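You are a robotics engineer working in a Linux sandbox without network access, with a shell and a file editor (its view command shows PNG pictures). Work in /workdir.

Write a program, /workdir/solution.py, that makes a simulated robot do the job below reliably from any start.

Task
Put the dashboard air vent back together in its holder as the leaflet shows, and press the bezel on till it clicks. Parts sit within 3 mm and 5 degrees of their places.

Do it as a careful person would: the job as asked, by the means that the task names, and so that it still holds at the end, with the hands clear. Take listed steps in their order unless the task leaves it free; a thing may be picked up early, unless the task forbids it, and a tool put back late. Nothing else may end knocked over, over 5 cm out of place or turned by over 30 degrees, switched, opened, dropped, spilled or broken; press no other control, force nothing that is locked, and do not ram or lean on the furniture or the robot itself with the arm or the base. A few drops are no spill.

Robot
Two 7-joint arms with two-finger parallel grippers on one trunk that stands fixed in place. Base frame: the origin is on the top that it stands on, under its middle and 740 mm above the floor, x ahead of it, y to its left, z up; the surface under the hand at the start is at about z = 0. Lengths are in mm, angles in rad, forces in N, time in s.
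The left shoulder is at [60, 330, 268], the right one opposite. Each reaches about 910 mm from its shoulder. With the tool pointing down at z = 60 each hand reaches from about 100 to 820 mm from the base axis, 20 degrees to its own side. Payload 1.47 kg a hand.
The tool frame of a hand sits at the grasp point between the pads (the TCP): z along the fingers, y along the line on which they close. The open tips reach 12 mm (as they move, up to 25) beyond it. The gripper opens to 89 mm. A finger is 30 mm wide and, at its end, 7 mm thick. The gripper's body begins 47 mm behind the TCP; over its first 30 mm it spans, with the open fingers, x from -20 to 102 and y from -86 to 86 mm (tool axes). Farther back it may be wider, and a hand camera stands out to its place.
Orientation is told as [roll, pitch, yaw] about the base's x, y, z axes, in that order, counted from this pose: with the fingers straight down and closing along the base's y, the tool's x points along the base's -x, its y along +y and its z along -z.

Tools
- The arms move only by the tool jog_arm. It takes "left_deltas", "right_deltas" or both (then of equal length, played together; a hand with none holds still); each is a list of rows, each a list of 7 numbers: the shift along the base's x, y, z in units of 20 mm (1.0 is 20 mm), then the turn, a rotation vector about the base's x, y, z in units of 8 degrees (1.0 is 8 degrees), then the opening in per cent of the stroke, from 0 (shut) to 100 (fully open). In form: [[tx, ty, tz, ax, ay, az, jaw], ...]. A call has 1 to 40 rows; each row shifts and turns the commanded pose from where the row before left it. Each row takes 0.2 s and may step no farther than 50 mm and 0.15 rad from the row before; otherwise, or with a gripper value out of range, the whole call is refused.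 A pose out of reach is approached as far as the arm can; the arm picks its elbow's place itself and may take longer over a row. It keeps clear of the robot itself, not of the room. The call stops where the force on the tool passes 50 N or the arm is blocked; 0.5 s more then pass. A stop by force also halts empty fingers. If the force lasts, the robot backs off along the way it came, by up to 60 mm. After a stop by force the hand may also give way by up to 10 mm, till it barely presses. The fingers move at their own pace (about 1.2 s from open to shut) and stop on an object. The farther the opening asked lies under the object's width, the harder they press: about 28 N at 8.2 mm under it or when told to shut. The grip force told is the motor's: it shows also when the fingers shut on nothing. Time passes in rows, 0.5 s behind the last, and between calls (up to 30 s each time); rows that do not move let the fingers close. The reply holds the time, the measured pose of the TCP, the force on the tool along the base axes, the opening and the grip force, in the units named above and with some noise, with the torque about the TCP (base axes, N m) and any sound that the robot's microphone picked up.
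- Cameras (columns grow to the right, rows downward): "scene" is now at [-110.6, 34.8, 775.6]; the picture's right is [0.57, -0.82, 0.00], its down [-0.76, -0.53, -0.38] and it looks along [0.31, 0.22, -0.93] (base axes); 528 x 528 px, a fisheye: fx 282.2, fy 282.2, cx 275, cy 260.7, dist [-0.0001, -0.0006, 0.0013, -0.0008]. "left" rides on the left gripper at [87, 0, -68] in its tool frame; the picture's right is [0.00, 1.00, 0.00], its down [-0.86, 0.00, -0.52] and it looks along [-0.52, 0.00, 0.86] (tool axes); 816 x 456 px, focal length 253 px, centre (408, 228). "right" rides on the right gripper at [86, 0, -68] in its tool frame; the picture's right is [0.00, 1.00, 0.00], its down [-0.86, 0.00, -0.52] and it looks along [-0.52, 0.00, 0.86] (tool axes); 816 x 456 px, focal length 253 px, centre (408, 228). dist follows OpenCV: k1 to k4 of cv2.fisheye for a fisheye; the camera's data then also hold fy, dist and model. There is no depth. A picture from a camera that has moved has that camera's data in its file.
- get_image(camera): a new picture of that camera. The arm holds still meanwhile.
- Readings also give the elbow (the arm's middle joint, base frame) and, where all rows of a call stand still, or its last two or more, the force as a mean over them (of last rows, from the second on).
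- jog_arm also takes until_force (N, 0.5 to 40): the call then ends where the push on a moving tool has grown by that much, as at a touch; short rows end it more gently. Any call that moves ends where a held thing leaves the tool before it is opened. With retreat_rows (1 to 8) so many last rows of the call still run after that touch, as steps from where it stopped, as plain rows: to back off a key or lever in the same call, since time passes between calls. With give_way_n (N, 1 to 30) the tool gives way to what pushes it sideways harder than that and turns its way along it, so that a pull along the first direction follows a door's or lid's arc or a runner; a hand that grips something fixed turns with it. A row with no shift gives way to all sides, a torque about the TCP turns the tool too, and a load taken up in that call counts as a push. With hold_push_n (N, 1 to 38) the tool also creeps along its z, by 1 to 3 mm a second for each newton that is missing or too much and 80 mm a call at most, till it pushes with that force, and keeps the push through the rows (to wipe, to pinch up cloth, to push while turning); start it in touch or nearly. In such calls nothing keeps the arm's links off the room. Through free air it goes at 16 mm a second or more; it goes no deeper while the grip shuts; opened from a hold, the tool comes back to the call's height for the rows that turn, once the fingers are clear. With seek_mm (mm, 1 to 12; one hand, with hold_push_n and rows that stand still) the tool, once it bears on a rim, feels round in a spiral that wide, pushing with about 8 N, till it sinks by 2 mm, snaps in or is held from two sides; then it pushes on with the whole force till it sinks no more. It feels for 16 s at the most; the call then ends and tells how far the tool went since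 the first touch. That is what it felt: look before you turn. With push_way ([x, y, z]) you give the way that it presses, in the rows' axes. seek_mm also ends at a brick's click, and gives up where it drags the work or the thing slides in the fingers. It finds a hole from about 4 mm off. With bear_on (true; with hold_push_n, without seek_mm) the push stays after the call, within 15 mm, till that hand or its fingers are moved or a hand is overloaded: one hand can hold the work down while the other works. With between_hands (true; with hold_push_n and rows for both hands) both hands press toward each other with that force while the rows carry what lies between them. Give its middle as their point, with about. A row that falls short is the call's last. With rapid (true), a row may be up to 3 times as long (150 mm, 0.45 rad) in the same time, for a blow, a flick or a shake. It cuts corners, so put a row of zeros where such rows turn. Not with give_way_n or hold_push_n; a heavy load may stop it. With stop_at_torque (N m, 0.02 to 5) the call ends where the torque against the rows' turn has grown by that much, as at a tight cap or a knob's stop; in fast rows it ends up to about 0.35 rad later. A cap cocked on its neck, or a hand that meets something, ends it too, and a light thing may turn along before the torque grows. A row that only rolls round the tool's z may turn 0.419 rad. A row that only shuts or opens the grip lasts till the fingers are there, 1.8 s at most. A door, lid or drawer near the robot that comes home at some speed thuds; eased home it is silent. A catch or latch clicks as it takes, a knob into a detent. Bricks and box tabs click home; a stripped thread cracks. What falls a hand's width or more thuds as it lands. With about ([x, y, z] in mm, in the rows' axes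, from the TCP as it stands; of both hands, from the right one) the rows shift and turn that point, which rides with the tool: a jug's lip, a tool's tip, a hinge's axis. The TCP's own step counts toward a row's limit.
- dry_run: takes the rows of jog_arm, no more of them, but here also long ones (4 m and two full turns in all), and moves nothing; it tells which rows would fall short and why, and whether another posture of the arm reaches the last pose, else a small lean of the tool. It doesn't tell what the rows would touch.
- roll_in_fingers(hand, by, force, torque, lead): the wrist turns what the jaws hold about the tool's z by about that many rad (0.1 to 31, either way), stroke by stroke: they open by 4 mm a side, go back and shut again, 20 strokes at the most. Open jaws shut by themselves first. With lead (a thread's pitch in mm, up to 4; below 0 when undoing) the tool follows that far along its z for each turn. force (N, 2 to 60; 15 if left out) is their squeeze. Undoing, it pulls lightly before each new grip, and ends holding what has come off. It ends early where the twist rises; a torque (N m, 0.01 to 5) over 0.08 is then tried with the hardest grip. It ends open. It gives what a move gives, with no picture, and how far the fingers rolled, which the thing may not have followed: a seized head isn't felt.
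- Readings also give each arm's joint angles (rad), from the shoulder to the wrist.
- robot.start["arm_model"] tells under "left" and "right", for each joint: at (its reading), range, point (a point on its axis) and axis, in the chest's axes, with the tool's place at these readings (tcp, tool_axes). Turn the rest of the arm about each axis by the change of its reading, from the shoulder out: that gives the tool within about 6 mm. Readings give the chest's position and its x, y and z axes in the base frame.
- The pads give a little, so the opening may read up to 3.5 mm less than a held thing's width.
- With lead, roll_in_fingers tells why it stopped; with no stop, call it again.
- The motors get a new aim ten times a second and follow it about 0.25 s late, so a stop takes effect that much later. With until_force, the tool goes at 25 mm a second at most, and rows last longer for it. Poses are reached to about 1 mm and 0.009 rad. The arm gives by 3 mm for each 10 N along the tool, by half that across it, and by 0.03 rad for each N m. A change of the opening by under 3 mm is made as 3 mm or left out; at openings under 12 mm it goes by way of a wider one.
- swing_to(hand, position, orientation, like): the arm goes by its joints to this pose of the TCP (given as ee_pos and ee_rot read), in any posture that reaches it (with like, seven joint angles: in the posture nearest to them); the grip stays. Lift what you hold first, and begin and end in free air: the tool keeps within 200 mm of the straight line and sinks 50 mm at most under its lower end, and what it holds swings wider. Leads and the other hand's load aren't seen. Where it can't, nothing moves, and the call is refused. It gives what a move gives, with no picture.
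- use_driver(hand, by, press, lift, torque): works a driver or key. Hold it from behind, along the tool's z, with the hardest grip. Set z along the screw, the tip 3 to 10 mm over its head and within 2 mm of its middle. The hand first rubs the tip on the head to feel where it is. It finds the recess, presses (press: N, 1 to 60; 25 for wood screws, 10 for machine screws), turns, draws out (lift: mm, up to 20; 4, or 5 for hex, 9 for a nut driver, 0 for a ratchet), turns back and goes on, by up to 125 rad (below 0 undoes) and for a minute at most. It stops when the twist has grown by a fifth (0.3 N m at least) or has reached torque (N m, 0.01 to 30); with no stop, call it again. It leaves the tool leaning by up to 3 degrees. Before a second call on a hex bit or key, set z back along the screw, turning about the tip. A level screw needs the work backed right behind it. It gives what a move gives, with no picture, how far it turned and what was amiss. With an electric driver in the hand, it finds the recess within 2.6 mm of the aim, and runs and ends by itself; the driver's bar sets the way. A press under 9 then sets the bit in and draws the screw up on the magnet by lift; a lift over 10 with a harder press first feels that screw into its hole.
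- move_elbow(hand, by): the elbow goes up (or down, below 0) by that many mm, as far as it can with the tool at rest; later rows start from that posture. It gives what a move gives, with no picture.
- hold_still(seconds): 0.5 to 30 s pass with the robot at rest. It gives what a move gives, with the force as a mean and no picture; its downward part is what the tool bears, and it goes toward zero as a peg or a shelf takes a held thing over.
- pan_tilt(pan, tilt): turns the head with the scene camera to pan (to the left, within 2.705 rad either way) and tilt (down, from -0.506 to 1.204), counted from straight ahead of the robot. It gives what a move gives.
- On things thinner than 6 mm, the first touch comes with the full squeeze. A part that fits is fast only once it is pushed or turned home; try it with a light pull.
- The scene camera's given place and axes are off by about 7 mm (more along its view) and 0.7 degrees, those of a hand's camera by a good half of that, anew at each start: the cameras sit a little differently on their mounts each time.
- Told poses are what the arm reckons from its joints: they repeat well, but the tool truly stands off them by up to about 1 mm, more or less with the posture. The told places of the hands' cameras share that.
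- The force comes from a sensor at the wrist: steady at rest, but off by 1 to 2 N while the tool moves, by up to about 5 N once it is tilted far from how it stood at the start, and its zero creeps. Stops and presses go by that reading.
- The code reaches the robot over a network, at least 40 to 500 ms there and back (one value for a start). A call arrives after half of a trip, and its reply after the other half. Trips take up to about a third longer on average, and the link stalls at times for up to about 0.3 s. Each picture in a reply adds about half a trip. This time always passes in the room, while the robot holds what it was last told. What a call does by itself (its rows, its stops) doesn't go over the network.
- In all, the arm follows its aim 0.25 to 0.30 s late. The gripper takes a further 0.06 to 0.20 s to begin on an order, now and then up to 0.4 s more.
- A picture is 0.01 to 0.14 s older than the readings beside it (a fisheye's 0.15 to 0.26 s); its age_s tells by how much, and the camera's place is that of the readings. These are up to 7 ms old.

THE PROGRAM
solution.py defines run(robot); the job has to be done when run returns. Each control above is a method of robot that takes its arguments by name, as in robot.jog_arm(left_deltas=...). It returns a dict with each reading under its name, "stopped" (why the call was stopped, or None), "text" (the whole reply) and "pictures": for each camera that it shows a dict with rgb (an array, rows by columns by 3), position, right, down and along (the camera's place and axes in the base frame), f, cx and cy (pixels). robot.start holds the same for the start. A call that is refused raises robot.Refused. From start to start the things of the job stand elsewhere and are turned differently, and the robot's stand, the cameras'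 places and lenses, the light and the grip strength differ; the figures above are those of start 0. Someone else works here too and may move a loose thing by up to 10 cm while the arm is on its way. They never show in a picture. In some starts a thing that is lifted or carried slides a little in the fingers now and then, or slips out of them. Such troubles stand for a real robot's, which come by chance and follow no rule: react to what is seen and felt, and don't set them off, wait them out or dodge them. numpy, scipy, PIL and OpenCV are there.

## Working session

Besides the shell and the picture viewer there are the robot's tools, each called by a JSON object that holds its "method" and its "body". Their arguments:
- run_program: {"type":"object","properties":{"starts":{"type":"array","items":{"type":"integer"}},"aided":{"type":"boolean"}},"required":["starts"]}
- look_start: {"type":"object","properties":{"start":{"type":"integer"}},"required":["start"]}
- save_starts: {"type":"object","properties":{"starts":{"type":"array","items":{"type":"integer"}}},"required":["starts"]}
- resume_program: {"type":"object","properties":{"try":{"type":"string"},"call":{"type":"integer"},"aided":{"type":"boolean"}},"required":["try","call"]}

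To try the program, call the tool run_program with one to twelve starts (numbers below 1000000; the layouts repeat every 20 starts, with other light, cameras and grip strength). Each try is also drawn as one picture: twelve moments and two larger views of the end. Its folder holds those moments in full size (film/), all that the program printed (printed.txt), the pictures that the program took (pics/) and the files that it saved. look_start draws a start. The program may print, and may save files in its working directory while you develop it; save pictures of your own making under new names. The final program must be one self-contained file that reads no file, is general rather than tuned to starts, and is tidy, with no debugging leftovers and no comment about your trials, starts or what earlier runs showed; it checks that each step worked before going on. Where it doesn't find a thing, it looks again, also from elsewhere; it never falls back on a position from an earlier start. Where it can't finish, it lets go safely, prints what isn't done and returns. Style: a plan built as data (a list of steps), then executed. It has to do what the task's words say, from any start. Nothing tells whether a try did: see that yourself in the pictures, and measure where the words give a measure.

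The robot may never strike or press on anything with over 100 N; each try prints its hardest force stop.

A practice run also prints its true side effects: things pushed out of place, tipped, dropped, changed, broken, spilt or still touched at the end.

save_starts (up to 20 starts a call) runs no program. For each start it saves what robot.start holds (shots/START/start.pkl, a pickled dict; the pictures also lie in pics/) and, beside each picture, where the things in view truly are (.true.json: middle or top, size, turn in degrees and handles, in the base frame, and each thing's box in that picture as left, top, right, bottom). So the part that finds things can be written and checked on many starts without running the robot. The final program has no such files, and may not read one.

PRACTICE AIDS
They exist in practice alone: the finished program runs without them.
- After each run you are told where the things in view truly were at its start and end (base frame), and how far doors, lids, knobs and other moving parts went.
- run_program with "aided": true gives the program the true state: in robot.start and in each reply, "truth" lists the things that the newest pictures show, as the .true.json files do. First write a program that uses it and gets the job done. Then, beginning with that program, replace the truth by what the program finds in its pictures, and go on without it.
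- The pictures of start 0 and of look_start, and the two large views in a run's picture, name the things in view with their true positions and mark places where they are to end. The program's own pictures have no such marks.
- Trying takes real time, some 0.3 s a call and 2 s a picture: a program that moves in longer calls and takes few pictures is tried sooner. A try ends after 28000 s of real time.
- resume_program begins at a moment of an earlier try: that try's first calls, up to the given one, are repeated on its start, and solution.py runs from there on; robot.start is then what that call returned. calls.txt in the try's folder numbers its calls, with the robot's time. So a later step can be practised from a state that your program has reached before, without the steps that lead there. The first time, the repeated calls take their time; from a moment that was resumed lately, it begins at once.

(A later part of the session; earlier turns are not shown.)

```bash
cd /workdir && cat src/b_vision.py src/c_find.py
```

```text
# ---------------------------------------------------------------- seeing

class View:
    """A picture of a hand camera; mount is that camera's correction, shared by all its pictures."""

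    def __init__(self, picture, mount, hand_pose, opening):
        self.rgb = np.asarray(picture["rgb"], np.float32)
        self.tones = cv2.GaussianBlur(np.sqrt(self.rgb + 8), (0, 0), 0.7)
        axes = np.array([picture["right"], picture["down"], picture["along"]], float).T
        self.told = pose_of(picture["position"])
        self.told[:3, :3] = Rotation.from_matrix(axes).as_matrix()
        self.focal, self.centre = picture["f"], np.array([picture["cx"], picture["cy"]]) - 0.5
        self.mount, self.hand_pose = mount, hand_pose
        self.screens = [(finger_shape(opening), hand_pose)]

    def camera(self):
        return self.told @ nudge(self.mount)

    def pixels(self, points):
        seen = local(self.camera(), points)
        return self.focal * seen[..., :2] / np.maximum(seen[..., 2:], 1) + self.centre

    def in_sight(self, points):
        """Which points lie in the picture, clear of the gripper's body and of known things."""
        u, v = self.pixels(points).T
        clear = (u > 4) & (u < self.rgb.shape[1] - 5) & (v > 4) & (v < 0.9 * self.rgb.shape[0])
        for shape, pose in self.screens:
            clear[clear] = ~shape.hides(local(pose, points[clear]), local(pose, self.camera()[:3, 3]))
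        return clear

    def edges(self, shape, pose):
        """The shape's visible edge points, in its own frame, and their normals in the picture."""
        points, tangents = shape.edges_seen(local(pose, self.camera()[:3, 3]))
        run = self.pixels(place_of(pose, points + 0.1 * tangents)) - self.pixels(place_of(pose, points))
        keep = self.in_sight(place_of(pose, points)) & (norm(run, axis=1) > 0.04)
        return points[keep], unit(run[keep])[:, ::-1] * [-1, 1]

    def contrast(self, pixels, normals, gap=0.7):
        """The strength of the picture's edge across the normals, at a grid of pixels."""
        ahead, behind = (cv2.remap(self.tones, (pixels + side * normals).astype(np.float32), None, cv2.INTER_LINEAR)
                         for side in (gap, -gap))
        return norm(ahead - behind, axis=-1)

    def match(self, shape, pose, reach):
        """For each visible edge point: itself, its normal, the picture's edge nearest to it, and a weight."""
        points, normals = self.edges(shape, pose)
        if not len(points):
            return points, normals, normals, np.zeros(0)
        pixels, steps = self.pixels(place_of(pose, points)), np.arange(-reach - 0.5, reach + 0.6, 0.5)
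        line = pixels[:, None] + steps[:, None] * normals[:, None]
        strength = self.contrast(line, normals[:, None])
        before, here, after = strength[:, :-2], strength[:, 1:-1], strength[:, 2:]
        peaks = np.where((here >= before) & (here > after) & (here > 0.2), here / (here + 1.0), 0)
        best = (np.arange(len(points)), (peaks * np.exp(-(steps[1:-1] / reach) ** 2)).argmax(1))
        bend = np.minimum(before[best] - 2 * here[best] + after[best], -1e-6)
        offset = steps[1:-1][best[1]] + np.clip(0.25 * (before[best] - after[best]) / bend, -0.25, 0.25)
        return points, normals, pixels + offset[:, None] * normals, peaks[best]

    def misfit(self, matches, pose):
        points, normals, found, _ = matches
        return ((self.pixels(place_of(pose, points)) - found) * normals).sum(1)


SCATTER = 2 * qmc.Sobol(6, seed=0).random(2048) - 1


def align(views, shape, pose, slack):
    """The pose within slack (three shifts, three turns, in the shape's frame) that lies best on the edges."""
    sights = []
    for view in views:
        points, normals = view.edges(shape, pose)
        every = len(points) // 250 + 1
        if len(points):
            sights.append((view, points[::every], normals[::every]))
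    if not sights:
        return pose
    steps = np.zeros((1, 6))
    for spread, gap, kept in ((1.0, 2.0, 8), (0.3, 1.2, 4), (0.1, 0.7, 1)):
        steps = np.clip(np.repeat(steps, len(SCATTER) // len(steps), 0) + spread * SCATTER * slack, -slack, slack)
        turns = Rotation.from_rotvec(steps[:, 3:]).as_matrix()
        score = 0
        for view, points, normals in sights:
            moved = points @ turns.transpose(0, 2, 1) + steps[:, None, :3]
            strength = view.contrast(view.pixels(place_of(pose, moved)), normals, gap)
            rarity = (normals @ inv(normals.T @ normals + np.eye(2)) * normals).sum(1)
            score = score + strength / (strength + 2.0) @ rarity
        steps = steps[np.argsort(-score)[:kept]]
    return pose @ nudge(steps[0])


def refine(views, shape, pose, slack):
    """Draws a nearly right pose onto the edges; also gives the share of the shape's edges that are found."""
    slack = np.array(slack, float)
    free = np.diag(slack)[slack > 0]
    for reach in (2.5, 1.5, 1.5):
        matches = [view.match(shape, pose, reach) for view in views]
        weights = np.concatenate([match[3] for match in matches])
        if len(weights) < 12:
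            return pose, 0.0

        def misses(x):
            return np.concatenate([view.misfit(match, pose @ nudge(x @ free)) for view, match in zip(views, matches)])

        x = least_squares(lambda x: np.r_[misses(x) * weights, 0.5 * x], np.zeros(len(free)),
                          loss="cauchy", f_scale=0.4, max_nfev=8).x
        support = np.mean((np.abs(misses(x)) < 0.8) & (weights > 0.25))
        pose = pose @ nudge(x @ free)
    return pose, float(support)


def fit(views, shape, pose, slack):
    return refine(views, shape, align(views, shape, pose, np.array(slack, float)), slack)


def clearest(fits):
    return max(fits, key=lambda one: one[1])


MOUNT_SLACK = np.array([3, 3, 5, 0.008, 0.008, 0.008])


def calibrate(views, shape, pose):
    """Corrects the views' camera mount so that they all show the level shape in one place; gives that place."""
    mount = views[0].mount
    matches = []
    for view in views:
        own, _ = fit([view], shape, pose, (12, 12, 10, 0, 0, 0.03))
        own, support = fit([view], shape, own, (3, 3, 3, 0.02, 0.02, 0.02))
        if support < 0.5:
            return None
        matches.append(view.match(shape, own, 1.5))

    def placed(x):
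        return pose @ pose_of((x[6], x[7], 0), x[8] / 100)

    def misses(x):
        mount[:] = x[:6] * MOUNT_SLACK
        wobble = x[9:].reshape(-1, 3)
        return np.concatenate([view.misfit(match, pose_of(0.4 * shift) @ placed(x)) * match[3]
                               for view, match, shift in zip(views, matches, wobble)] + [x[:6], x[9:]])

    x = least_squares(misses, np.zeros(9 + 3 * len(views)), max_nfev=15).x
    mount[:] = x[:6] * MOUNT_SLACK
    return placed(x)


def paint_map(view, paint, centre, height, radius):
    """How strongly a level square round a centre shows a paint, at 1 mm a pixel."""
    image = paint(cv2.GaussianBlur(view.rgb, (0, 0), 0.6))
    neutral = float(np.median(image))
    image[int(0.9 * len(image)):] = neutral
    for shape, pose in view.screens:
        for corners in shape.prisms:
            outline = view.pixels(place_of(pose, corners.reshape(-1, 3))).clip(-4000, 4000)
            cv2.fillConvexPoly(image, cv2.convexHull(outline.astype(np.int32)), neutral)
    steps = np.arange(-radius, radius + 1.0)
    x, y = np.meshgrid(centre[0] + steps, centre[1] + steps)
    pixels = view.pixels(np.dstack([x, y, np.full_like(x, height)])).astype(np.float32)
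    return cv2.remap(image, pixels, None, cv2.INTER_LINEAR, borderValue=neutral)


def hunches(view, paint, rest, centre, radius, count):
    """Rough level poses on a floor, within a radius of a centre on it, where all of a rest's probes show the paint."""
    half = radius + int(max(abs(x) + length for _, outer in rest.probes for x, _, length, _ in outer))
    plan = paint_map(view, paint, centre, centre[2] + rest.face, half)
    best, best_yaw = np.full(plan.shape, -np.inf), np.zeros(plan.shape)
    for yaw in np.arange(rest.yaws) * PI / rest.yaws:
        turn = cv2.getRotationMatrix2D((half, half), math.degrees(yaw), 1)
        upright = cv2.warpAffine(plan, turn, plan.shape, borderMode=cv2.BORDER_REPLICATE)

        def mean(patches):
            return sum(np.roll(cv2.blur(upright, (2 * int(length) + 1, 2 * int(width) + 1)), (-int(y), -int(x)), (0, 1))
                       for x, y, length, width in patches) / len(patches)

        response = np.min([mean(inner) - mean(outer) for inner, outer in rest.probes], axis=0)
        response = cv2.warpAffine(response, turn, plan.shape, flags=cv2.INTER_LINEAR | cv2.WARP_INVERSE_MAP)
        best_yaw[response > best] = yaw
        best = np.maximum(best, response)
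    y, x = np.mgrid[-half:half + 1, -half:half + 1]
    best[np.hypot(x, y) > radius] = 0
    found = []
    while len(found) < count and best.max() > 0.12:
        at = np.unravel_index(best.argmax(), best.shape)
        found.append(pose_of(np.add(centre, (x[at], y[at], 0)), best_yaw[at]))
        best[np.hypot(x - x[at], y - y[at]) < 14] = 0
    return found


@dataclass
class Sighting:
    pose: np.ndarray
    support: float
    rest: Rest


def detect(view, kind, centre, radius, count):
    """Things of a kind that a picture shows within a radius of a centre on their floor, the clearest first."""
    found = []
    for rest in kind.rests:
        for rough in hunches(view, kind.paint, rest, centre, radius, count):
            pose, support = clearest(fit([view], kind.shape, rough @ pose_of(yaw=twin) @ rest.pose, rest.slack)
                                     for twin in rest.twins)
            if not kind.reversible:
                pose, support = clearest([(pose, support), refine([view], kind.shape, turned(pose, PI), rest.slack)])
            found.append(Sighting(pose, support, rest))
    distinct = []
    for sighting in sorted(found, key=lambda one: -one.support):
        if sighting.support > 0.3 and all(distance(sighting.pose, other.pose) > 15 for other in distinct):
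            distinct.append(sighting)
    return distinct


def examine(views, kind, sighting, way):
    """Settles a sighting on several views; it counts as raised along a way, or tilted, only if that fits much better."""
    pose, slack = sighting.pose, np.array([4, 4, 4, *kind.sway])
    level, level_support = fit(views, kind.shape, pose, np.minimum(sighting.rest.slack, slack))
    free, _ = clearest(fit(views, kind.shape, pose_of(way * rise / way[2]) @ pose, slack) for rise in (-3, 3, 9, 15))
    free, free_support = fit(views, kind.shape, free, slack / 2)
    if free_support > level_support + 0.08:
        return Sighting(free, free_support, sighting.rest)
    return Sighting(level, level_support, sighting.rest)


def level_slack(pose, shift, turn):
    """The slack, in its own frame, of a thing that can only slide and turn on a level floor."""
    upright = np.abs(pose[2, :3]) > 0.8
    return np.r_[shift * ~upright, turn * upright]
```

```bash
cd /workdir && cat src/d_arm.py
```

```text
# ---------------------------------------------------------------- moving

WIDE = 88.7             # the fingers' full opening
CARRY = 148.0           # at this height of the TCP a held part clears everything
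LOOK = 135.0            # and at this one the empty fingers do
EASY_YAW = -2.2         # round this yaw the hand cameras point away from the trunk and the arms' bases
BASES = {"left": np.array([60.0, 330.0]), "right": np.array([60.0, -330.0])}


class Trouble(Exception):
    """Something did not go as it should."""


def stance(x, y, z, yaw, pitch=0.0, roll=0.0):
    """Where a hand is to be; the yaw counts whole turns of the wrist."""
    return np.array([x, y, z, yaw, pitch, roll], float)


def hand_pose(state):
    return pose_of(state[:3], *state[3:])


def backed(state, length):
    """The stance that far back along the fingers."""
    return np.r_[place_of(hand_pose(state), (0, 0, length)), state[3:]]


def at_height(state, height):
    return np.r_[state[:2], height, state[3:]]


def lookout(spot, height, yaw):
    """A stance for looking, moved out to where the hand can turn beside the arms' bases."""
    for base in BASES.values():
        spot = base + (spot - base) * max(1, 185 / norm(spot - base))
    return stance(*spot, height, yaw)


class Arm:
    def __init__(self, robot, side, wrist, home, posture):
        self.robot, self.side, self.base = robot, side, BASES[side]
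        self.wrist = wrist          # the middle of the hand's yaws, counted from the way the arm points
        self.home = home            # the stance in which it is out of the other arm's way
        self.posture = posture      # and its joint angles there
        self.reply, self.opening = robot.start, WIDE
        self.mount, self.calibrated = np.zeros(6), False
        self.load = None            # the width of what the fingers are to be holding
        self.taken_at = None        # the stance in which they took it
        self.aim = self.state(0.0)

    def read(self, name):
        return np.array(self.reply[f"{self.side}_{name}"], float)

    def state(self, yaw_near=None):
        roll, pitch, yaw = self.read("ee_rot")
        return stance(*self.read("ee_pos"), nearest(yaw, self.aim[3] if yaw_near is None else yaw_near), pitch, roll)

    def pose(self):
        return hand_pose(self.state())

    def middle_yaw(self, position):
        x, y = position[:2] - self.base
        return math.atan2(y, x) + self.wrist

    def stance_for(self, pose):
        yaw, pitch, roll = angles_of(pose)
        return stance(*pose[:3, 3], nearest(yaw, self.middle_yaw(pose[:3, 3])), pitch, roll)

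    def strain(self, state):
        """How awkward a stance is, for its yaw, for being near the wrist's stops and for leaning."""
        near_stop = max(0.0, abs(state[3] - self.middle_yaw(state)) - 2.9)
        return abs(state[3] - EASY_YAW) + 20 * near_stop + 20 * (1 - hand_pose(state)[2, 2])

    def rows(self, start, end, step):
        """Rows from one stance to another, on an arc that keeps its distance from the arm's own base."""
        def polar(state):
            x, y = state[:2] - self.base
            return np.r_[math.hypot(x, y), math.atan2(y, x), state[2:]]

        a, b = polar(start), polar(end)
        length = norm((b - a)[:3] * [1, max(a[0], b[0]), 1])
        way = np.linspace(a, b, 1 + math.ceil(max(length / step, norm((b - a)[3:]) / 0.135, 1)))
        way[:, :2] = self.base + way[:, :1] * np.c_[np.cos(way[:, 1]), np.sin(way[:, 1])]
        turns = Rotation.from_euler("xyz", way[:, :2:-1])
        spins = np.degrees((turns[1:] * turns[:-1].inv()).as_rotvec()) / 8
        return np.c_[np.diff(way[:, :3], axis=0) / 20, spins, np.full(len(spins), self.jaw())].tolist()

    def jaw(self):
        return min(100.0, 100 * self.opening / WIDE)

    def jog(self, rows, **options):
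        self.reply = self.robot.jog_arm(**{f"{self.side}_deltas": rows}, **options)

    def above(self, state):
        """The stance over another one at which the hand and its load clear everything."""
        return at_height(state, max(state[2], CARRY if self.load else LOOK))

    def reaches(self, target, *onward):
        """Whether the arm could travel to a stance, and go on from there through others."""
        way = [self.aim, self.above(self.aim), self.above(target), target, *onward]
        rows = [row for start, end in zip(way, way[1:]) for row in self.rows(start, end, 60)]
        return len(rows) > 40 or "every row" in self.robot.dry_run(**{f"{self.side}_deltas": rows})["text"]

    def go(self, target, step=40.0, touch=None):
        """Moves toward a stance, with touch only until something pushes back; tells whether nothing stopped it."""
        rows, halfway = self.rows(self.aim, target, step), (self.aim[3] + target[3]) / 2
        for first in range(0, len(rows), 40):
            self.jog(rows[first:first + 40], **({"until_force": touch} if touch else {}))
            if self.reply["stopped"]:
                break
        now, free = self.state(halfway), not self.reply["stopped"]
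        arrived = free and "out of reach" not in self.reply["text"] and norm((now - target)[:3]) < 3.5
        self.aim = target.copy() if arrived else now
        if self.load and abs(self.read("width") - self.load) > 1 + 0.2 * self.load:
            self.load = None
            raise Trouble("the part slipped out of the fingers")
        return free

    def move(self, target, step=40.0, touch=None, within=4.0):
        """Moves through free air to a stance, or to within so many mm of it."""
        for _ in range(2):
            if not self.go(target, step, touch):
                raise Trouble(f"the {self.side} hand met something on its way")
            if norm((self.aim - target) * [1, 1, 1, 50, 50, 50]) <= within:
                return
        raise Trouble(f"the {self.side} hand cannot get to {np.round(target[:3])}")

    def rise(self, height, step=20.0):
        if self.aim[2] < height - 1:
            self.move(at_height(self.aim, height), step, within=8)

    def travel(self, target, opening=None):
        """Goes up, across and, feeling its way, down to a stance; the fingers take a new opening on the way."""
        self.rise(self.above(self.aim)[2])
        self.opening = self.opening if opening is None else opening
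        self.move(self.above(target), within=40)
        if self.above(target)[2] > target[2] + 1:
            self.move(target, 5, touch=6)

    def swing(self, target, posture):
        """Goes by the joints to an upright stance, in the posture nearest to a given one."""
        self.reply = self.robot.swing_to(hand=self.side, position=target[:3].tolist(),
                                         orientation=[0, 0, float(target[3])], like=posture)
        self.aim = self.state(target[3])

    def go_home(self):
        """Goes out of the way, and takes back the drift of the elbow."""
        if norm((self.aim - self.home)[:4]) > 3:
            self.travel(self.home, WIDE)
        if np.abs(self.read("joint angles") - self.posture).max() > 0.3:
            with suppress(self.robot.Refused):
                self.swing(self.home, self.posture)

    def corrected(self, target, gain=0.7):
        """A stance shifted against the error with which the arm now follows its aim."""
        return target + gain * (self.aim - self.state()) * [1, 1, 1, 1, 0, 0]

    def grip(self, opening):
        self.opening = opening
        self.jog([[0, 0, 0, 0, 0, 0, self.jaw()]])
        return float(self.read("width"))

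    def release(self):
        """Opens the fingers just enough and draws them back."""
        width, self.load = self.load, None
        self.grip(4.4 + 1.08 * width)
        self.move(backed(self.aim, 14), 6, within=12)

    def put_back(self):
        """Sets whatever the fingers still hold down where it was taken, or else on what is below."""
        if self.load:
            with suppress(Trouble):
                self.travel(at_height(self.taken_at, self.taken_at[2] + 20))
        if self.load:
            with suppress(Trouble):
                self.go(at_height(self.aim, 20), 4, touch=3)
                self.release()

    def look(self, screens=()):
        picture = self.robot.get_image(camera=self.side)["pictures"][self.side]
        view = View(picture, self.mount, self.pose(), float(self.read("width")))
        view.screens += screens
        return view

    def look_round(self, pose, screens):
        """Two pictures of a thing, first from its side and then along it."""
        def easiest(yaws, ahead):
            spots = [lookout(pose[:2, 3] + ahead * np.array([math.cos(yaw), math.sin(yaw)]), LOOK, yaw) for yaw in yaws]
            return min((self.stance_for(hand_pose(spot)) for spot in spots), key=self.strain)

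        along = easiest([yaw_of(pose), yaw_of(pose) + PI], 0)
        views = []
        for state in (easiest([along[3] - 1.3, along[3] + 1.3], 20), along):
            self.travel(state, WIDE)
            views.append(self.look(screens))
        return views
```

```bash
cd /workdir && cat src/e_job.py
```

```text
# ---------------------------------------------------------------- the job

HOUSING_LOOKOUTS = [stance(230, 40, 270, 0), stance(280, 180, 270, -PI / 2), stance(280, -130, 270, -PI / 2)]
PART_LOOKOUTS = {"left": [(0, 230), (0, 370), (50, 110), (20, -40), (10, -200)],       # counted from the housing
                 "right": [(10, -270), (10, -130), (40, -400), (20, 0), (20, 170)]}
OTHER = {"left": "right", "right": "left"}
AHEAD = 120             # the hands stay within so much of the housing, since the leaflet stands behind it
BAY = (-15, 0, 0)       # the middle of the housing's large bay
FEELERS = [(0, 0), (1.2, 0), (-1.2, 0), (0.5, 1.3), (-0.5, -1.3), (2.3, 0), (-2.3, 0),
           (-0.6, 1.3), (0.6, -1.3), (1.7, 0.7), (-1.7, -0.7), (3.3, 0), (-3.3, 0)]
PUSHES = (10, 16, 21, 26, 30, 34, 38)
TRIES = 12


class Job:
    def __init__(self, robot):
        self.robot = robot
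        self.arms = {
            "left": Arm(robot, "left", -0.5, stance(170, 580, 200, -PI / 2), [0.5, -0.6, -1.2, 2.3, 2.5, -1.2, -1.9]),
            "right": Arm(robot, "right", -PI, stance(290, -300, 200, -PI / 2), [0.1, -0.9, 0, 2.8, 0, 1.2, -1.45])}
        self.housing = None
        self.fitted = []            # (kind, seat in the housing) of the parts that are in
        self.misses = []            # the poses at which a part was seen but not got
        self.bias = defaultdict(lambda: np.zeros(2))        # by grip: how far beside the aim parts have gone in

    # -------- getting ready

    def unfold_left_arm(self):
        """Brings the left arm into the posture in which it can work close to its own base."""
        arm = self.arms["left"]
        arm.move(stance(167, 715, 220, 0))
        arm.swing(stance(113.5, 523, 170, -PI / 2), [-0.4, -0.45, -0.66, 2.56, 2.81, -0.97, -2.39])
        arm.go_home()

    def make_way_for(self, side):
        self.arms[OTHER[side]].go_home()
        return self.arms[side]

    def find_housing(self):
        arm = self.make_way_for("right")
        for spot in HOUSING_LOOKOUTS:
            arm.travel(spot, WIDE)
            for sighting in detect(arm.look(), HOUSING, (*spot[:2], 0), 260, 2):
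                if sighting.support > 0.55:
                    self.housing = pose_of((*sighting.pose[:2, 3], 0), yaw_of(sighting.pose))
                    return
        raise Trouble("the housing is nowhere to be seen")

    def take_turn(self, side):
        """Sends the other hand out of the way; the first time, calibrates this hand's camera on the housing."""
        if self.housing is None:
            self.find_housing()
        arm = self.make_way_for(side)
        if not arm.calibrated:
            middle, yaw = self.housing[:2, 3], nearest(yaw_of(self.housing), EASY_YAW, PI)
            views = []
            for shift, height, turn in (((20, 70 * np.sign(arm.base[1])), 200, 0), ((0, 0), LOOK, 0),
                                        ((-15, 0), LOOK, PI / 2), ((0, 0), LOOK, PI)):
                spot = lookout(middle + shift, height, yaw - turn)
                if arm.reaches(spot):
                    arm.travel(spot, WIDE)
                    views.append(arm.look(self.screens()[1:]))
            self.housing = calibrate(views, HOUSING.shape, self.housing) if len(views) > 1 else None
            if self.housing is None:
                raise Trouble("the housing is not where it was seen")
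            arm.calibrated = True
        return arm

    # -------- looking

    def screens(self):
        """The shapes and poses of the housing and of what is in it."""
        return [(HOUSING.shape, self.housing)] + [(kind.shape, self.housing @ seat) for kind, seat in self.fitted]

    def see_housing(self, views):
        """Measures the housing anew, since it has play in its holder."""
        self.housing, support = fit(views, HOUSING.shape, self.housing, (3, 3, 0, 0, 0, 0.02))
        if support < 0.42:
            self.housing = None
            raise Trouble("the housing is not where it was seen")

    def in_housing(self, pose):
        return bool((np.abs(local(self.housing, pose[:3, 3])[:2]) < (88, 32)).all())

    def is_seated(self, kind, sighting, seat):
        """Whether no point of a part is more than a little off its place."""
        points = kind.shape.points
        seen = local(self.housing @ seat, place_of(sighting.pose, points))
        flips = ([1, 1, 1], [-1, -1, 1])[:1 + kind.reversible]
        return min(norm(seen - points * flip, axis=1).max() for flip in flips) < 4

    def is_loose_part(self, kind, sighting):
        """Whether a sighting is neither some known thing nor one that was reached for twice in vain."""
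        points = place_of(sighting.pose, kind.shape.points)
        inside = sum(shape.holders(local(pose, points)) for shape, pose in self.screens())
        return (np.mean(inside > 0) < 0.25
                and not any(self.is_seated(kind, sighting, seat) for other, seat in self.fitted if other is kind)
                and sum(distance(sighting.pose, miss) < 8 for miss in self.misses) < 2)

    def confirm(self, views, kind, centre, radius, count):
        """A loose part round a centre that the last view shows and that all views bear out, if there is one."""
        for rough in detect(views[-1], kind, centre, radius, count):
            sighting = examine(views, kind, rough, views[-1].camera()[:3, 3] - rough.pose[:3, 3])
            if sighting.support > 0.58 and self.is_loose_part(kind, sighting):
                return sighting
        return None

    def search(self, arm, kind):
        """Looks for a part beside the housing; upright ones come first, which makes room round a fallen one."""
        arm.go_home()
        for shift in PART_LOOKOUTS[arm.side]:
            spot = lookout(self.housing[:2, 3] + shift, 200, -PI / 2)
            arm.travel(spot, WIDE)
            roughs = [rough for rough in detect(arm.look(self.screens()[:1]), kind, (spot[0], spot[1] + 30, 4), 170, 4)
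                      if rough.support > 0.42 and rough.pose[0, 3] < self.housing[0, 3] + AHEAD
                      and not self.in_housing(rough.pose) and self.is_loose_part(kind, rough)]
            roughs.sort(key=lambda rough: -rough.support - 0.25 * (rough.rest is kind.rests[0]))
            for rough in roughs[:4]:
                with suppress(Trouble):
                    views = arm.look_round(rough.pose, self.screens()[:1])
                    sighting = self.confirm(views, kind, (*rough.pose[:2, 3], 4), 18, 1)
                    if sighting:
                        return sighting
        return None

    def inspect(self, arm, kind, seat):
        """Looks for a part in its seat, or else astray in or on the housing."""
        views = arm.look_round(self.housing @ seat, self.screens()[1:])
        if kind is not BEZEL:
            self.see_housing(views)
            for view in views:
                view.screens.append((HOUSING.shape, self.housing))
        sighting = examine(views, kind, Sighting(self.housing @ seat, 0, kind.rests[0]), np.array([0, 0, 1]))
        if sighting.support > (0.48 if self.is_seated(kind, sighting, seat) else 0.58):
            return sighting
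        return (self.confirm(views, kind, place_of(self.housing, (0, 0, RIM)), 90, 2)
                or self.confirm(views, kind, place_of(self.housing, (0, 0, RIM - 23)), 90, 2))

    # -------- handling

    def awkwardness(self, arm, state, part):
        """The strain of a stance for a part; in the housing the hand has to lean away from the walls."""
        inward = (place_of(self.housing, BAY) - part[:3, 3]) * [1, 1, 0] * self.in_housing(part)
        return arm.strain(state) - hand_pose(state)[:3, 2] @ inward / max(1, norm(inward) / 10)

    def plan_grasp(self, arm, sighting):
        """The easiest stance in which the arm can take a part, and the pose that it will have in the hand."""
        grip, (yaw, pitch, roll) = sighting.rest.grip, angles_of(sighting.pose)
        if not grip.follows_roll:
            roll = angles_of(sighting.rest.pose)[2]
        part = pose_of(sighting.pose[:3, 3], yaw, pitch, roll)
        ways = [(arm.stance_for(part @ pose_of(roll=lean) @ inv(held)), held)
                for held in [pose_of(yaw=flip) @ grip.held for flip in (0, PI)[:1 + grip.either_way]]
                for lean in np.linspace(-grip.lean, grip.lean, 7)]
        for grasp, held in sorted(ways, key=lambda way: self.awkwardness(arm, way[0], part)):
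            if arm.reaches(backed(grasp, 27), backed(grasp, -3)):
                return grasp, held.copy()
        raise Trouble(f"the {arm.side} hand cannot reach the part")

    def pick(self, arm, kind, sighting):
        """Takes hold of a part; gives its pose in the hand."""
        grip, part = sighting.rest.grip, sighting.pose
        self.misses.append(part)
        grasp, held = self.plan_grasp(arm, sighting)
        arm.travel(backed(grasp, 27), grip.opening)
        seen, support = fit([arm.look(self.screens())], kind.shape, part, level_slack(part, 3, 0.03))
        if support < 0.42:
            raise Trouble(f"the {kind.name} is no longer where it was seen")
        grasp[:4] += *(seen - part)[:3, 3], nearest(yaw_of(seen) - yaw_of(part), 0)
        arm.go(arm.corrected(grasp), 4, touch=4)
        if norm((arm.state() - grasp)[:3]) > 5:
            raise Trouble(f"the fingers did not get round the {kind.name}")
        held[0, 3], _, held[2, 3] = local(arm.pose(), seen[:3, 3])
        if not -min(3.5, grip.width / 2) < arm.grip(0) - grip.width < 1.5:
            arm.grip(grip.opening)
            raise Trouble(f"the fingers did not close on the {kind.name}")
        arm.load, arm.taken_at = grip.width, grasp
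        self.misses.pop()
        return held

    def over_seat(self, arm, seat, carried, height, shift=(0, 0)):
        """The stance that has a part at a height over its seat, or a shift beside that."""
        return arm.stance_for(self.housing @ seat @ pose_of((*shift, height - seat[2, 3])) @ inv(carried))

    def plan_entry(self, arm, kind, grip, held, seat):
        """The easiest turn, out of its pose in the seat, with which the hand can let go of a part."""
        turns = [pose_of(yaw=flip, roll=swing)
                 for flip in (0, PI)[:1 + kind.reversible] for swing in (grip.swing, -grip.swing)]
        ways = [(self.over_seat(arm, seat, held @ inv(turn), grip.let_go), turn) for turn in turns]
        for state, turn in sorted(ways, key=lambda way: self.awkwardness(arm, way[0], self.housing @ seat)):
            if arm.reaches(state):
                return turn
        raise Trouble(f"the {arm.side} hand cannot reach the {kind.name}'s seat")

    def see_held(self, arm, kind, grip, held):
        """Measures the housing, and how a part has slid in the fingers but for a turn about its pins."""
        view = arm.look(self.screens()[1:])
        expected = view.hand_pose @ held
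        pose, support = fit([view], kind.shape, expected, grip.slide)
        slid = inv(expected) @ pose if support > 0.35 else np.eye(4)
        view.screens.append((kind.shape, expected @ slid))
        self.see_housing([view])
        return held @ pose_of(slid[:3, 3], *angles_of(slid)[:2])

    def insert(self, arm, kind, grip, held, seat):
        """Lowers a held part into its seat, feeling round where it catches, and lets go; tells whether it went in."""
        def lower(shift):
            for height, step, gain in ((grip.catches + 6, 4, 0.7), (grip.let_go, 2, 0.5)):
                target = self.over_seat(arm, seat, held @ inv(turn), height, self.bias[grip] + shift)
                if not arm.go(arm.corrected(target, gain), step, touch=3):
                    break
            return place_of(arm.pose(), held[:3, 3])[2]

        turn = self.plan_entry(arm, kind, grip, held, seat)
        arm.rise(arm.aim[2] + 20, 7)
        arm.travel(self.over_seat(arm, seat, held @ inv(turn), 116))
        held = self.see_held(arm, kind, grip, held)
        heights = {}
        for shift in FEELERS:
            heights[shift] = lower(shift)
            if heights[shift] < grip.entered:
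                self.bias[grip] += 0.7 * np.array(shift)
                break
            arm.rise(arm.aim[2] + max(8, grip.catches + 8 - heights[shift]), 8)
        else:
            if min(heights.values()) > grip.entered + 5:
                raise Trouble(f"the {kind.name} finds no way into the housing")
            lower(min(heights, key=heights.get))
        arm.release()
        return min(heights.values()) < grip.entered

    def fit_part(self, kind, side, seat):
        """Puts a part in and looks whether it sits; takes it up again if not, if need be with the other hand."""
        went_in, self.misses = False, []
        for attempt in range(TRIES):
            try:
                arm = self.take_turn(side)
                sighting = self.inspect(arm, kind, seat) if attempt else None
                if self.is_seated(kind, sighting, seat) if sighting else went_in:
                    self.fitted.append((kind, seat))
                    return
                went_in, sighting = False, sighting or self.search(arm, kind)
                if sighting is None:
                    side, self.misses = OTHER[side], []
                    raise Trouble(f"the {arm.side} hand sees no {kind.name} that it can take")
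                went_in = self.insert(arm, kind, sighting.rest.grip, self.pick(arm, kind, sighting), seat)
            except (Trouble, self.robot.Refused) as trouble:
                print(f"Trying again, as {trouble}")
                self.arms[side].put_back()
        raise Trouble(f"the {kind.name} would not go in")

    def press_once(self, arm):
        """Presses with the open fingertips on the bezel's long bars, harder and harder; tells whether it clicked."""
        yaw = nearest(yaw_of(self.housing) - 1.017, EASY_YAW, PI)
        arm.travel(stance(*self.housing[:2, 3], 112, yaw), WIDE)
        if arm.go(arm.corrected(stance(*self.housing[:2, 3], 98, yaw)), 2, touch=3):
            raise Trouble("the fingers found no bezel to press")
        slip = np.zeros(2)
        for force in PUSHES:
            arm.jog([[*(slip / 40).tolist(), 0, 0, 0, 0, 100]] * 2 + [[0, 0, 0, 0, 0, 0, 100]] * 5, hold_push_n=force)
            arm.aim, slip = arm.state(), 0.3 * arm.read("wrist_force")[:2]
            if "heard: snap" in arm.reply["text"] or arm.reply["stopped"]:
                break
        else:
            arm.go(at_height(arm.aim, arm.aim[2] - 14), 1)
        return "heard: snap" in arm.reply["text"]

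    def press_bezel(self):
        for _ in range(3):
            arm = self.take_turn("right")
            clicked = self.press_once(arm)
            arm.rise(LOOK, 8)
            if clicked:
                return
        raise Trouble("the bezel did not click")

    def clear_hands(self):
        for arm in self.arms.values():
            arm.put_back()
            arm.go_home()


# ---------------------------------------------------------------- the plan

@dataclass
class Step:
    title: str
    action: object
    arguments: tuple = ()


PLAN = [
    Step("unfold the left arm", Job.unfold_left_arm),
    Step("find the housing in its holder", Job.find_housing),
    *[Step(f"lay in vane {n}", Job.fit_part, (VANE, "right", pose_of((-15, y, 50))))
      for n, y in enumerate((11, -11), 1)],
    *[Step(f"lay in slat {n}", Job.fit_part, (SLAT, "left", pose_of((SLAT_NOTCHES[k], 0, 74), PI / 2)))
      for n, k in enumerate((0, 5, 1, 4, 2, 3), 1)],
    Step("lay in the thumb wheel", Job.fit_part, (WHEEL, "right", pose_of((66, 0, 74)))),
    Step("lay the bezel on, its small window over the wheel", Job.fit_part, (BEZEL, "right", pose_of((0, 0, 85)))),
    Step("press the bezel on till it clicks", Job.press_bezel),
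    Step("take the hands clear", Job.clear_hands),
]


def run(robot):
    job = Job(robot)
    for number, step in enumerate(PLAN):
        try:
            step.action(job, *step.arguments)
        except (Trouble, robot.Refused) as trouble:
            print(f"Stopped, as {trouble}. Not done: " + "; ".join(left.title for left in PLAN[number:]))
            with suppress(Trouble, robot.Refused):
                job.clear_hands()
            return
        print(f"Done: {step.title}")
```

```bash
cd /workdir && cat shim.py inj.py d2.py pg.py st.py; ls runs | tail -30
```

```text
# ======== development shim
import pickle as _pk, time as _tm, traceback as _tb
np.set_printoptions(precision=1, suppress=True, linewidth=200)
_OUT, _LOG, _ST = [], [], dict(truth=None, t=0, n=0)
def say(*a): _OUT.append('%6.1f ' % _ST['t'] + ' '.join(str(x) for x in a))
_print = print
def print(*a): say('##', *a); (_print(*a) if not str(a[0]).startswith('Done') else None)
def _P(p): return '%s y%.1f p%.1f r%.1f' % (p[:3, 3], *np.degrees(Rotation.from_matrix(p[:3, :3]).as_euler('xyz'))[::-1])
def _near(name, p):
    T = [t for t in _ST['truth'] or [] if name.split()[-1] in t['name']]
    if not T: return ''
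    t = min(T, key=lambda t: np.linalg.norm(np.array(t['centre']) - p[:3, 3]))
    return '| true %s y%s t%s' % (t['centre'], t['yaw'], t.get('tilt'))
class _Robot:
    def __init__(s, r): s._r = r; s.start = r.start; s.Refused = r.Refused
    def __getattr__(s, name):
        def call(**k):
            r = getattr(s._r, name)(**k); _ST['n'] += 1
            if r.get('truth') is not None: _ST['truth'] = r['truth']
            _ST['t'] = r.get('time_s') or _ST['t']
            if name == 'dry_run':
                if 'every row' not in r['text']: say('    dry', r['text'][:170].replace('\n', ' '))
            else:
                for l in r.get('text', '').split('\n'):
                    if any(w in l for w in ('reach', 'heard', 'stopped in')) and 'as was asked' not in l: say('    ! call', _ST['n'], l[:150])
            return r
        return call
_look = Arm.look
def _look2(s, *a):
    v = _look(s, *a); _LOG.append(dict(told=v.told, focal=v.focal, centre=v.centre, mount=s.mount, hand_pose=v.hand_pose, opening=float(s.read('width')), side=s.side, truth=_ST['truth'], call=_ST['n'], where=[f.name for f in _tb.extract_stack() if f.name != 'look_round'][-2], housing=_ST['job'].housing))
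    v.id = len(_LOG) - 1; return v
Arm.look = _look2
_KINDS = {id(k.shape): k.name for k in (HOUSING, WHEEL, BEZEL, VANE, SLAT)}
_fit, _detect, _go, _grip, _cal, _init = fit, detect, Arm.go, Arm.grip, calibrate, Job.__init__
def fit(views, shape, pose, slack):
    r = _fit(views, shape, pose, slack); w = _tb.extract_stack()[-2].name
    if w not in ('<genexpr>', '<listcomp>', 'detect', 'calibrate', 'examine'): say('  fit', w, [v.id for v in views], _KINDS.get(id(shape)), 'moved', local(pose, r[0][:3, 3]), _P(r[0]), 's%.2f' % r[1], _near(_KINDS.get(id(shape), '?'), r[0]))
    return r
def detect(view, kind, *a):
    r = _detect(view, kind, *a); say('  detect', view.id, kind.name, '; '.join('%s s%.2f' % (_P(x.pose), x.support) for x in r[:4]), _near(kind.name, r[0].pose) if r else ''); return r
_examine = examine
def examine(views, kind, *a):
    r = _examine(views, kind, *a); say('  examine', [v.id for v in views], kind.name, _P(r.pose), 's%.2f' % r.support, _near(kind.name, r.pose)); return r
def calibrate(views, *a):
    r = _cal(views, *a); say('  calibrate', len(views), views[0].mount * [1, 1, 1, 57, 57, 57], r is not None and _P(r)); return r
def _go2(s, target, step=40.0, touch=None):
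    r = _go(s, target, step, touch)
    if touch and (touch < 6 or not r): say('    feel', 'ok' if r else 'STOP', s.state()[:3], 'ypr', np.degrees(s.state()[3:]), 'err', (s.state() - target)[:3], 'F', s.read('wrist_force'))
    return r
def _grip2(s, o): r = _grip(s, o); say('    grip call', _ST['n'], round(o, 1), '->', r, 'q', s.read('joint angles')); return r
def _init2(s, r): _init(s, r); _ST['job'] = s
Arm.go, Arm.grip, Job.__init__ = _go2, _grip2, _init2
_run = run
def run(robot):
    try: _run(_Robot(robot))
    except Exception: say(_tb.format_exc()); _print(_tb.format_exc())
    finally:
        say('END', [(t['name'][-5:], t['centre'], t.get('tilt')) for t in _ST['truth'] or [] if t['name'][-4:] in ('slat', 'vane', 'heel', 'ezel')])
        open('out.txt', 'w').write('\n'.join(_OUT) + '\n'); _pk.dump(_LOG, open('log.pkl', 'wb'))


# ======== drop injection (development)
_INJ = dict(left=None, n={}, rng=None, p=0.75)
_pick, _jog = Job.pick, Arm.jog
def _pick2(s, arm, kind, sighting):
    say('  PICK', kind.name, 'rest', kind.rests.index(sighting.rest), _P(sighting.pose))
    held = _pick(s, arm, kind, sighting)
    if _INJ['rng'] is None: _INJ['rng'] = np.random.default_rng(int(s.robot.start['pictures']['scene']['rgb'].sum()) % 100000)
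    rng, key = _INJ['rng'], len(s.fitted)
    _INJ['left'] = None
    if sighting.rest is kind.rests[0] and _INJ['n'].get(key, 0) < 1 and rng.random() < _INJ['p']:
        _INJ['n'][key] = 1
        _INJ['left'] = int(rng.integers(4, 8) if kind is WHEEL or rng.random() < 0.5 else rng.integers(8, 17))
    return held
def _jog2(s, rows, **k):
    left = _INJ['left']
    if not s.load or left is None or k: return _jog(s, rows, **k)
    if left > len(rows):
        _INJ['left'] -= len(rows); return _jog(s, rows, **k)
    _INJ['left'] = None
    o = 100 * (s.load + 12) / WIDE
    _jog(s, rows[:left] + [r[:6] + [o] for r in rows[left:left + 2]] + [[0] * 6 + [o]] * 4)
    say('  INJECTED drop at', s.read('ee_pos'))
    _jog(s, [[0] * 7])
Job.pick, Arm.jog = _pick2, _jog2
"""datasets from shim logs"""
import numpy as np,cv2,time,math,glob,pickle,os
from pg import tile,save
np.set_printoptions(precision=2,suppress=True,linewidth=200)
for f in sorted(glob.glob('/workdir/src/[a-c]_*.py')): exec(compile(open(f).read(),f,'exec'))
def load(run):
    L=pickle.load(open(f'/workdir/runs/{run}/log.pkl','rb'))
    P=[p for p in sorted(glob.glob(f'/workdir/runs/{run}/pics/*.png'),key=lambda p:int(os.path.basename(p).split('_')[0])) if not os.path.basename(p).startswith('000')]
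    assert len(P)==len(L),(len(P),len(L))
    for k,(l,p) in enumerate(zip(L,P)): l['file']=p; l['id']=k; l['run']=run
    return L
def mk(l):
    T=l['told']; pic=dict(rgb=cv2.imread(l['file'])[...,::-1],right=T[:3,0],down=T[:3,1],along=T[:3,2],position=T[:3,3],f=l['focal'],cx=l['centre'][0]+.5,cy=l['centre'][1]+.5)
    v=View(pic,l['mount'],l['hand_pose'],l['opening']); v.id=l['id']; return v
def show(v,items,sc=2,crop=25,gam=0.7,at=None):
    im=cv2.resize(((v.rgb/255.)**gam*255).astype(np.uint8),None,fx=sc,fy=sc,interpolation=cv2.INTER_CUBIC); Q=[]
    for shape,pose in items:
        pts,n=v.edges(shape,pose); q=np.round((v.pixels(place_of(pose,pts))+.5)*sc-.5).astype(int); Q.append(q)
        for a in q: im[a[1]:a[1]+1+(sc>3),a[0]:a[0]+1+(sc>3)]=(0,255,0)
    q=np.concatenate(Q) if Q else []
    if at is not None: q=np.round(v.pixels(np.array([at],float))*sc).astype(int)
    if crop and len(q): a=np.maximum(q.min(0)-crop,0); b=q.max(0)+crop; im=im[a[1]:b[1],a[0]:b[0]]
    return im[::-1,::-1]
def over(L,names=('slat','vane','wheel','bezel')):
    """pictures taken right over a thing"""
    out=[]
    for l in L:
        if abs(l['hand_pose'][2,3]-135)>5 or not l['truth']: continue
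        for t in l['truth']:
            if any(n in t['name'] for n in names) and np.hypot(*(np.array(t['centre'][:2])-l['hand_pose'][:2,3]))<4: out.append((l,t)); break
    return out
"""photogrammetry helpers (development only)"""
import numpy as np, cv2, pickle
from scipy.spatial.transform import Rotation as Rot
from scipy.optimize import least_squares
from scipy.ndimage import map_coordinates, gaussian_filter
def camRT(p,c=np.zeros(7)):
    R=np.array([p['right'],p['down'],p['along']],float).T
    U,_,Vt=np.linalg.svd(R); R=U@Vt
    t=np.array(p['position'],float)+R@c[:3]
    return R@Rot.from_rotvec(c[3:6]).as_matrix(),t
def proj(p,X,c=np.zeros(7)):
    R,t=camRT(p,c); q=(np.asarray(X,float)-t)@R
    f=p['f']*(1+(c[6] if len(c)>6 else 0))
    return np.stack([f*q[...,0]/q[...,2]+p['cx']-.5,f*q[...,1]/q[...,2]+p['cy']-.5],-1)
def rectify(p,c,o,ex,ey,nx,ny,res):
    u,v=np.meshgrid(np.arange(nx)*res,np.arange(ny)*res)
    X=np.array(o,float)+u[...,None]*np.array(ex,float)+v[...,None]*np.array(ey,float)
    uv=proj(p,X,c).astype(np.float32)
    return cv2.remap(np.asarray(p['rgb']),uv[...,0],uv[...,1],cv2.INTER_CUBIC)
def grid(im,res,u0,v0,du,dv,step=5,gam=0.7):
    im=((im/255.)**gam*255).astype(np.uint8).copy()
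    h,w=im.shape[:2]
    ov=im.copy()
    for k in range(-2000,2000,step):
        x=(k-u0)/du/res
        if 0<=x<w:
            cv2.line(ov,(int(round(x)),0),(int(round(x)),h),(255,255,0) if k%10 else (255,0,0),1)
            if k%10==0: cv2.putText(im,str(k),(int(x)+2,12),0,0.4,(255,0,0),1);cv2.putText(ov,str(k),(int(x)+2,12),0,0.4,(255,0,0),1)
        y=(k-v0)/dv/res
        if 0<=y<h:
            cv2.line(ov,(0,int(round(y))),(w,int(round(y))),(255,255,0) if k%10 else (255,0,0),1)
            if k%10==0: cv2.putText(im,str(k),(2,int(y)-2),0,0.4,(255,0,0),1);cv2.putText(ov,str(k),(2,int(y)-2),0,0.4,(255,0,0),1)
    return cv2.addWeighted(im,0.7,ov,0.3,0)
def save(name,im): cv2.imwrite('/workdir/pics/'+name,im[...,::-1])
def sample(segs,ds=2.0,margin=0.7):
    P=[];D=[];I=[];T=[]
    for i,(a,b) in enumerate(segs):
        a=np.array(a,float);b=np.array(b,float);l=np.linalg.norm(b-a)
        n=max(1,int((l-2*margin)/ds)+1); t=(margin+(l-2*margin)*(np.arange(n)+.5)/n)/l
        I+= [i]*n; T+=list(t)
    return np.array(I),np.array(T)
def pts(segs,I,T):
    S=np.array(segs,float); D=S[I,1]-S[I,0]
    return S[I,0]+T[:,None]*D, D/np.linalg.norm(D,axis=1)[:,None]
def hidden(X,eye,boxes,shrink=0.3):
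    if not len(boxes): return np.zeros(len(X),bool)
    B=np.array(boxes,float); lo=B[:,0]+shrink; hi=B[:,1]-shrink
    d=(eye-X); d[np.abs(d)<1e-9]=1e-9
    t0=(lo[None]-X[:,None])/d[:,None]; t1=(hi[None]-X[:,None])/d[:,None]
    a=np.minimum(t0,t1).max(2); b=np.maximum(t0,t1).min(2)
    return ((a<b)&(b>0)&(a<1)).any(1)
def prep(p):
    if 'g' not in p: p['g']=gaussian_filter(np.sqrt(np.asarray(p['rgb'],np.float32)+8),(0.7,0.7,0))
    return p['g']
def search(p,uv,n,rng,sig=None):
    g=prep(p); s=np.arange(-rng-1,rng+1.01,0.5); tg=np.stack([-n[:,1],n[:,0]],1)
    acc=0
    for k in (-1,0,1):
        q=uv[:,None]+s[None,:,None]*n[:,None]+k*tg[:,None]
        acc=acc+np.stack([map_coordinates(g[...,ch],[q[...,1],q[...,0]],order=1,mode='nearest') for ch in range(3)],-1)/3
    gr=np.linalg.norm(acc[:,2:]-acc[:,:-2],axis=-1); ss=s[1:-1]
    pk=np.zeros_like(gr); pk[:,1:-1]=np.where((gr[:,1:-1]>=gr[:,2:])&(gr[:,1:-1]>gr[:,:-2]),gr[:,1:-1],0)
    sc=np.minimum(pk,1.0)*np.exp(-0.5*(ss/(sig or rng*0.8))**2)
    k=np.clip(sc.argmax(1),1,gr.shape[1]-2); r=np.arange(len(k))
    a,b,c=gr[r,k-1],gr[r,k],gr[r,k+1]
    off=ss[k]+0.5*np.clip(0.5*(a-c)/np.minimum(a-2*b+c,-1e-9),-1,1)
    return off,pk[r,k]
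def fmask(p,uv):
    u=uv[:,0]-408; v=uv[:,1]
    if p['width']>80: return (v>415)|((v>270)&(abs(u)>85)&(abs(u)<125+(v-270)*1.15))
    return (v>415)|((v>258)&(abs(u)<60+(v-258)*1.0))
def fit(views,model,par,free,c,cfree,ranges=(8,5,3,2,1.5,1.5),ds=2.0,thr=0.15,verbose=True,pervw=0):
    par=dict(par); c=np.array(c,float); pv=np.zeros((len(views),3))
    for rng in ranges:
        segs,boxes=model(par); I,T=sample(segs,ds); X,D=pts(segs,I,T); obs=[]
        for vi,p in enumerate(views):
            R,t=camRT(p,c); ok=((X-t)@R[:,2]>15)
            Xv=X-pv[vi]
            uv=proj(p,Xv,c); d=proj(p,Xv+0.1*D,c)-uv; L=np.linalg.norm(d,axis=1); d/=L[:,None]+1e-12
            ok&=(uv[:,0]>4)&(uv[:,0]<811)&(uv[:,1]>4)&(uv[:,1]<451)&~fmask(p,uv)&(L>0.04)
            ok&=~hidden(X,t,boxes)
            idx=np.nonzero(ok)[0]; n=np.stack([-d[idx,1],d[idx,0]],1)
            if len(idx)==0: obs.append((idx,n,np.zeros((0,2)),np.zeros(0))); continue
            off,st=search(p,uv[idx],n,rng); k=st>thr
            obs.append((idx[k],n[k],(uv[idx]+off[:,None]*n)[k],np.sqrt(np.minimum(st[k],1))))
        def unpack(x):
            q=dict(par); q.update(zip(free,x[:len(free)])); cc=c.copy(); cc[cfree]=x[len(free):len(free)+len(cfree)]
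            return q,cc,(x[len(free)+len(cfree):].reshape(-1,3) if pervw else pv)
        x0=np.array([par[k] for k in free]+list(c[cfree])+(list(pv.ravel()) if pervw else []))
        def res(x):
            q,cc,w=unpack(x); X,_=pts(model(q)[0],I,T)
            r=[((proj(p,X[o[0]]-w[i],cc)-o[2])*o[1]).sum(1)*o[3] for i,(p,o) in enumerate(zip(views,obs))]
            return np.concatenate(r+[(x-x0)[:len(free)]*0.05,w.ravel()*pervw])
        s=least_squares(res,x0,loss='soft_l1' if rng>3 else 'cauchy',f_scale=max(0.3,rng/6),max_nfev=12,x_scale='jac'); par,c,pv=unpack(s.x)
        if verbose: print(rng,len(s.fun),'mad',np.median(abs(s.fun)).round(3))
    if pervw and verbose: print(pv.round(2))
    return par,c
def draw(p,model,par,c,sc=2,crop=None):
    segs,boxes=model(par); I,T=sample(segs,0.6,0.05); X,D=pts(segs,I,T); R,t=camRT(p,c)
    ok=((X-t)@R[:,2]>15)&~hidden(X,t,boxes); uv=proj(p,X[ok],c)
    im=cv2.resize(((np.asarray(p['rgb'])/255.)**0.7*255).astype(np.uint8),None,fx=sc,fy=sc,interpolation=cv2.INTER_CUBIC)
    q=np.round((uv+.5)*sc-.5).astype(int); k=(q[:,0]>=0)&(q[:,0]<im.shape[1])&(q[:,1]>=0)&(q[:,1]<im.shape[0]); q=q[k]
    im[q[:,1],q[:,0]]=(0,255,0)
    if crop and len(q):
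        a=np.maximum(q.min(0)-20,0); b=q.max(0)+20; im=im[a[1]:b[1],a[0]:b[0]]
    return im[::-1,::-1]
def tile(ims,cols):
    h=max(i.shape[0] for i in ims); w=max(i.shape[1] for i in ims); W=np.zeros((h*((len(ims)+cols-1)//cols),w*cols,3),np.uint8)
    for k,i in enumerate(ims): W[(k//cols)*h:(k//cols)*h+i.shape[0],(k%cols)*w:(k%cols)*w+i.shape[1]]=i
    return W
def rect(x0,x1,y0,y1,z): return [((x0,y0,z),(x1,y0,z)),((x1,y0,z),(x1,y1,z)),((x1,y1,z),(x0,y1,z)),((x0,y1,z),(x0,y0,z))]
import sys,re,glob
for f in sorted(sum((glob.glob('runs/%s_start*/out.txt'%a) for a in sys.argv[1:]),[])):
    out=[];n=0;on=False
    for l in open(f):
        if 'fit see_held' in l or 'fit insert' in l: on=True;n=0;k=l.split()[4][0]
        elif on and 'feel' in l: n+=1
        elif on and ('grip call' in l or '##' in l): on=False; out.append(k+str(n//2))
    t=open(f).read()
    print(f.split('/')[1],' '.join(out),'| retries',t.count('Trying'),'| calib',re.findall(r'calibrate (\d) ',t))
012_start6
013_start1
013_start10
013_start16
013_start17
013_start19
013_start3
013_start5
013_start8
014_start10
014_start16
014_start2
014_start3
015_start16
015_start4
015_start7
015_start9
016_start10
016_start16
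016_start2
016_start3
017_start16
018_start10
018_start15
018_start16
018_start19
019_start1
019_start19
019_start5
019_start8
```

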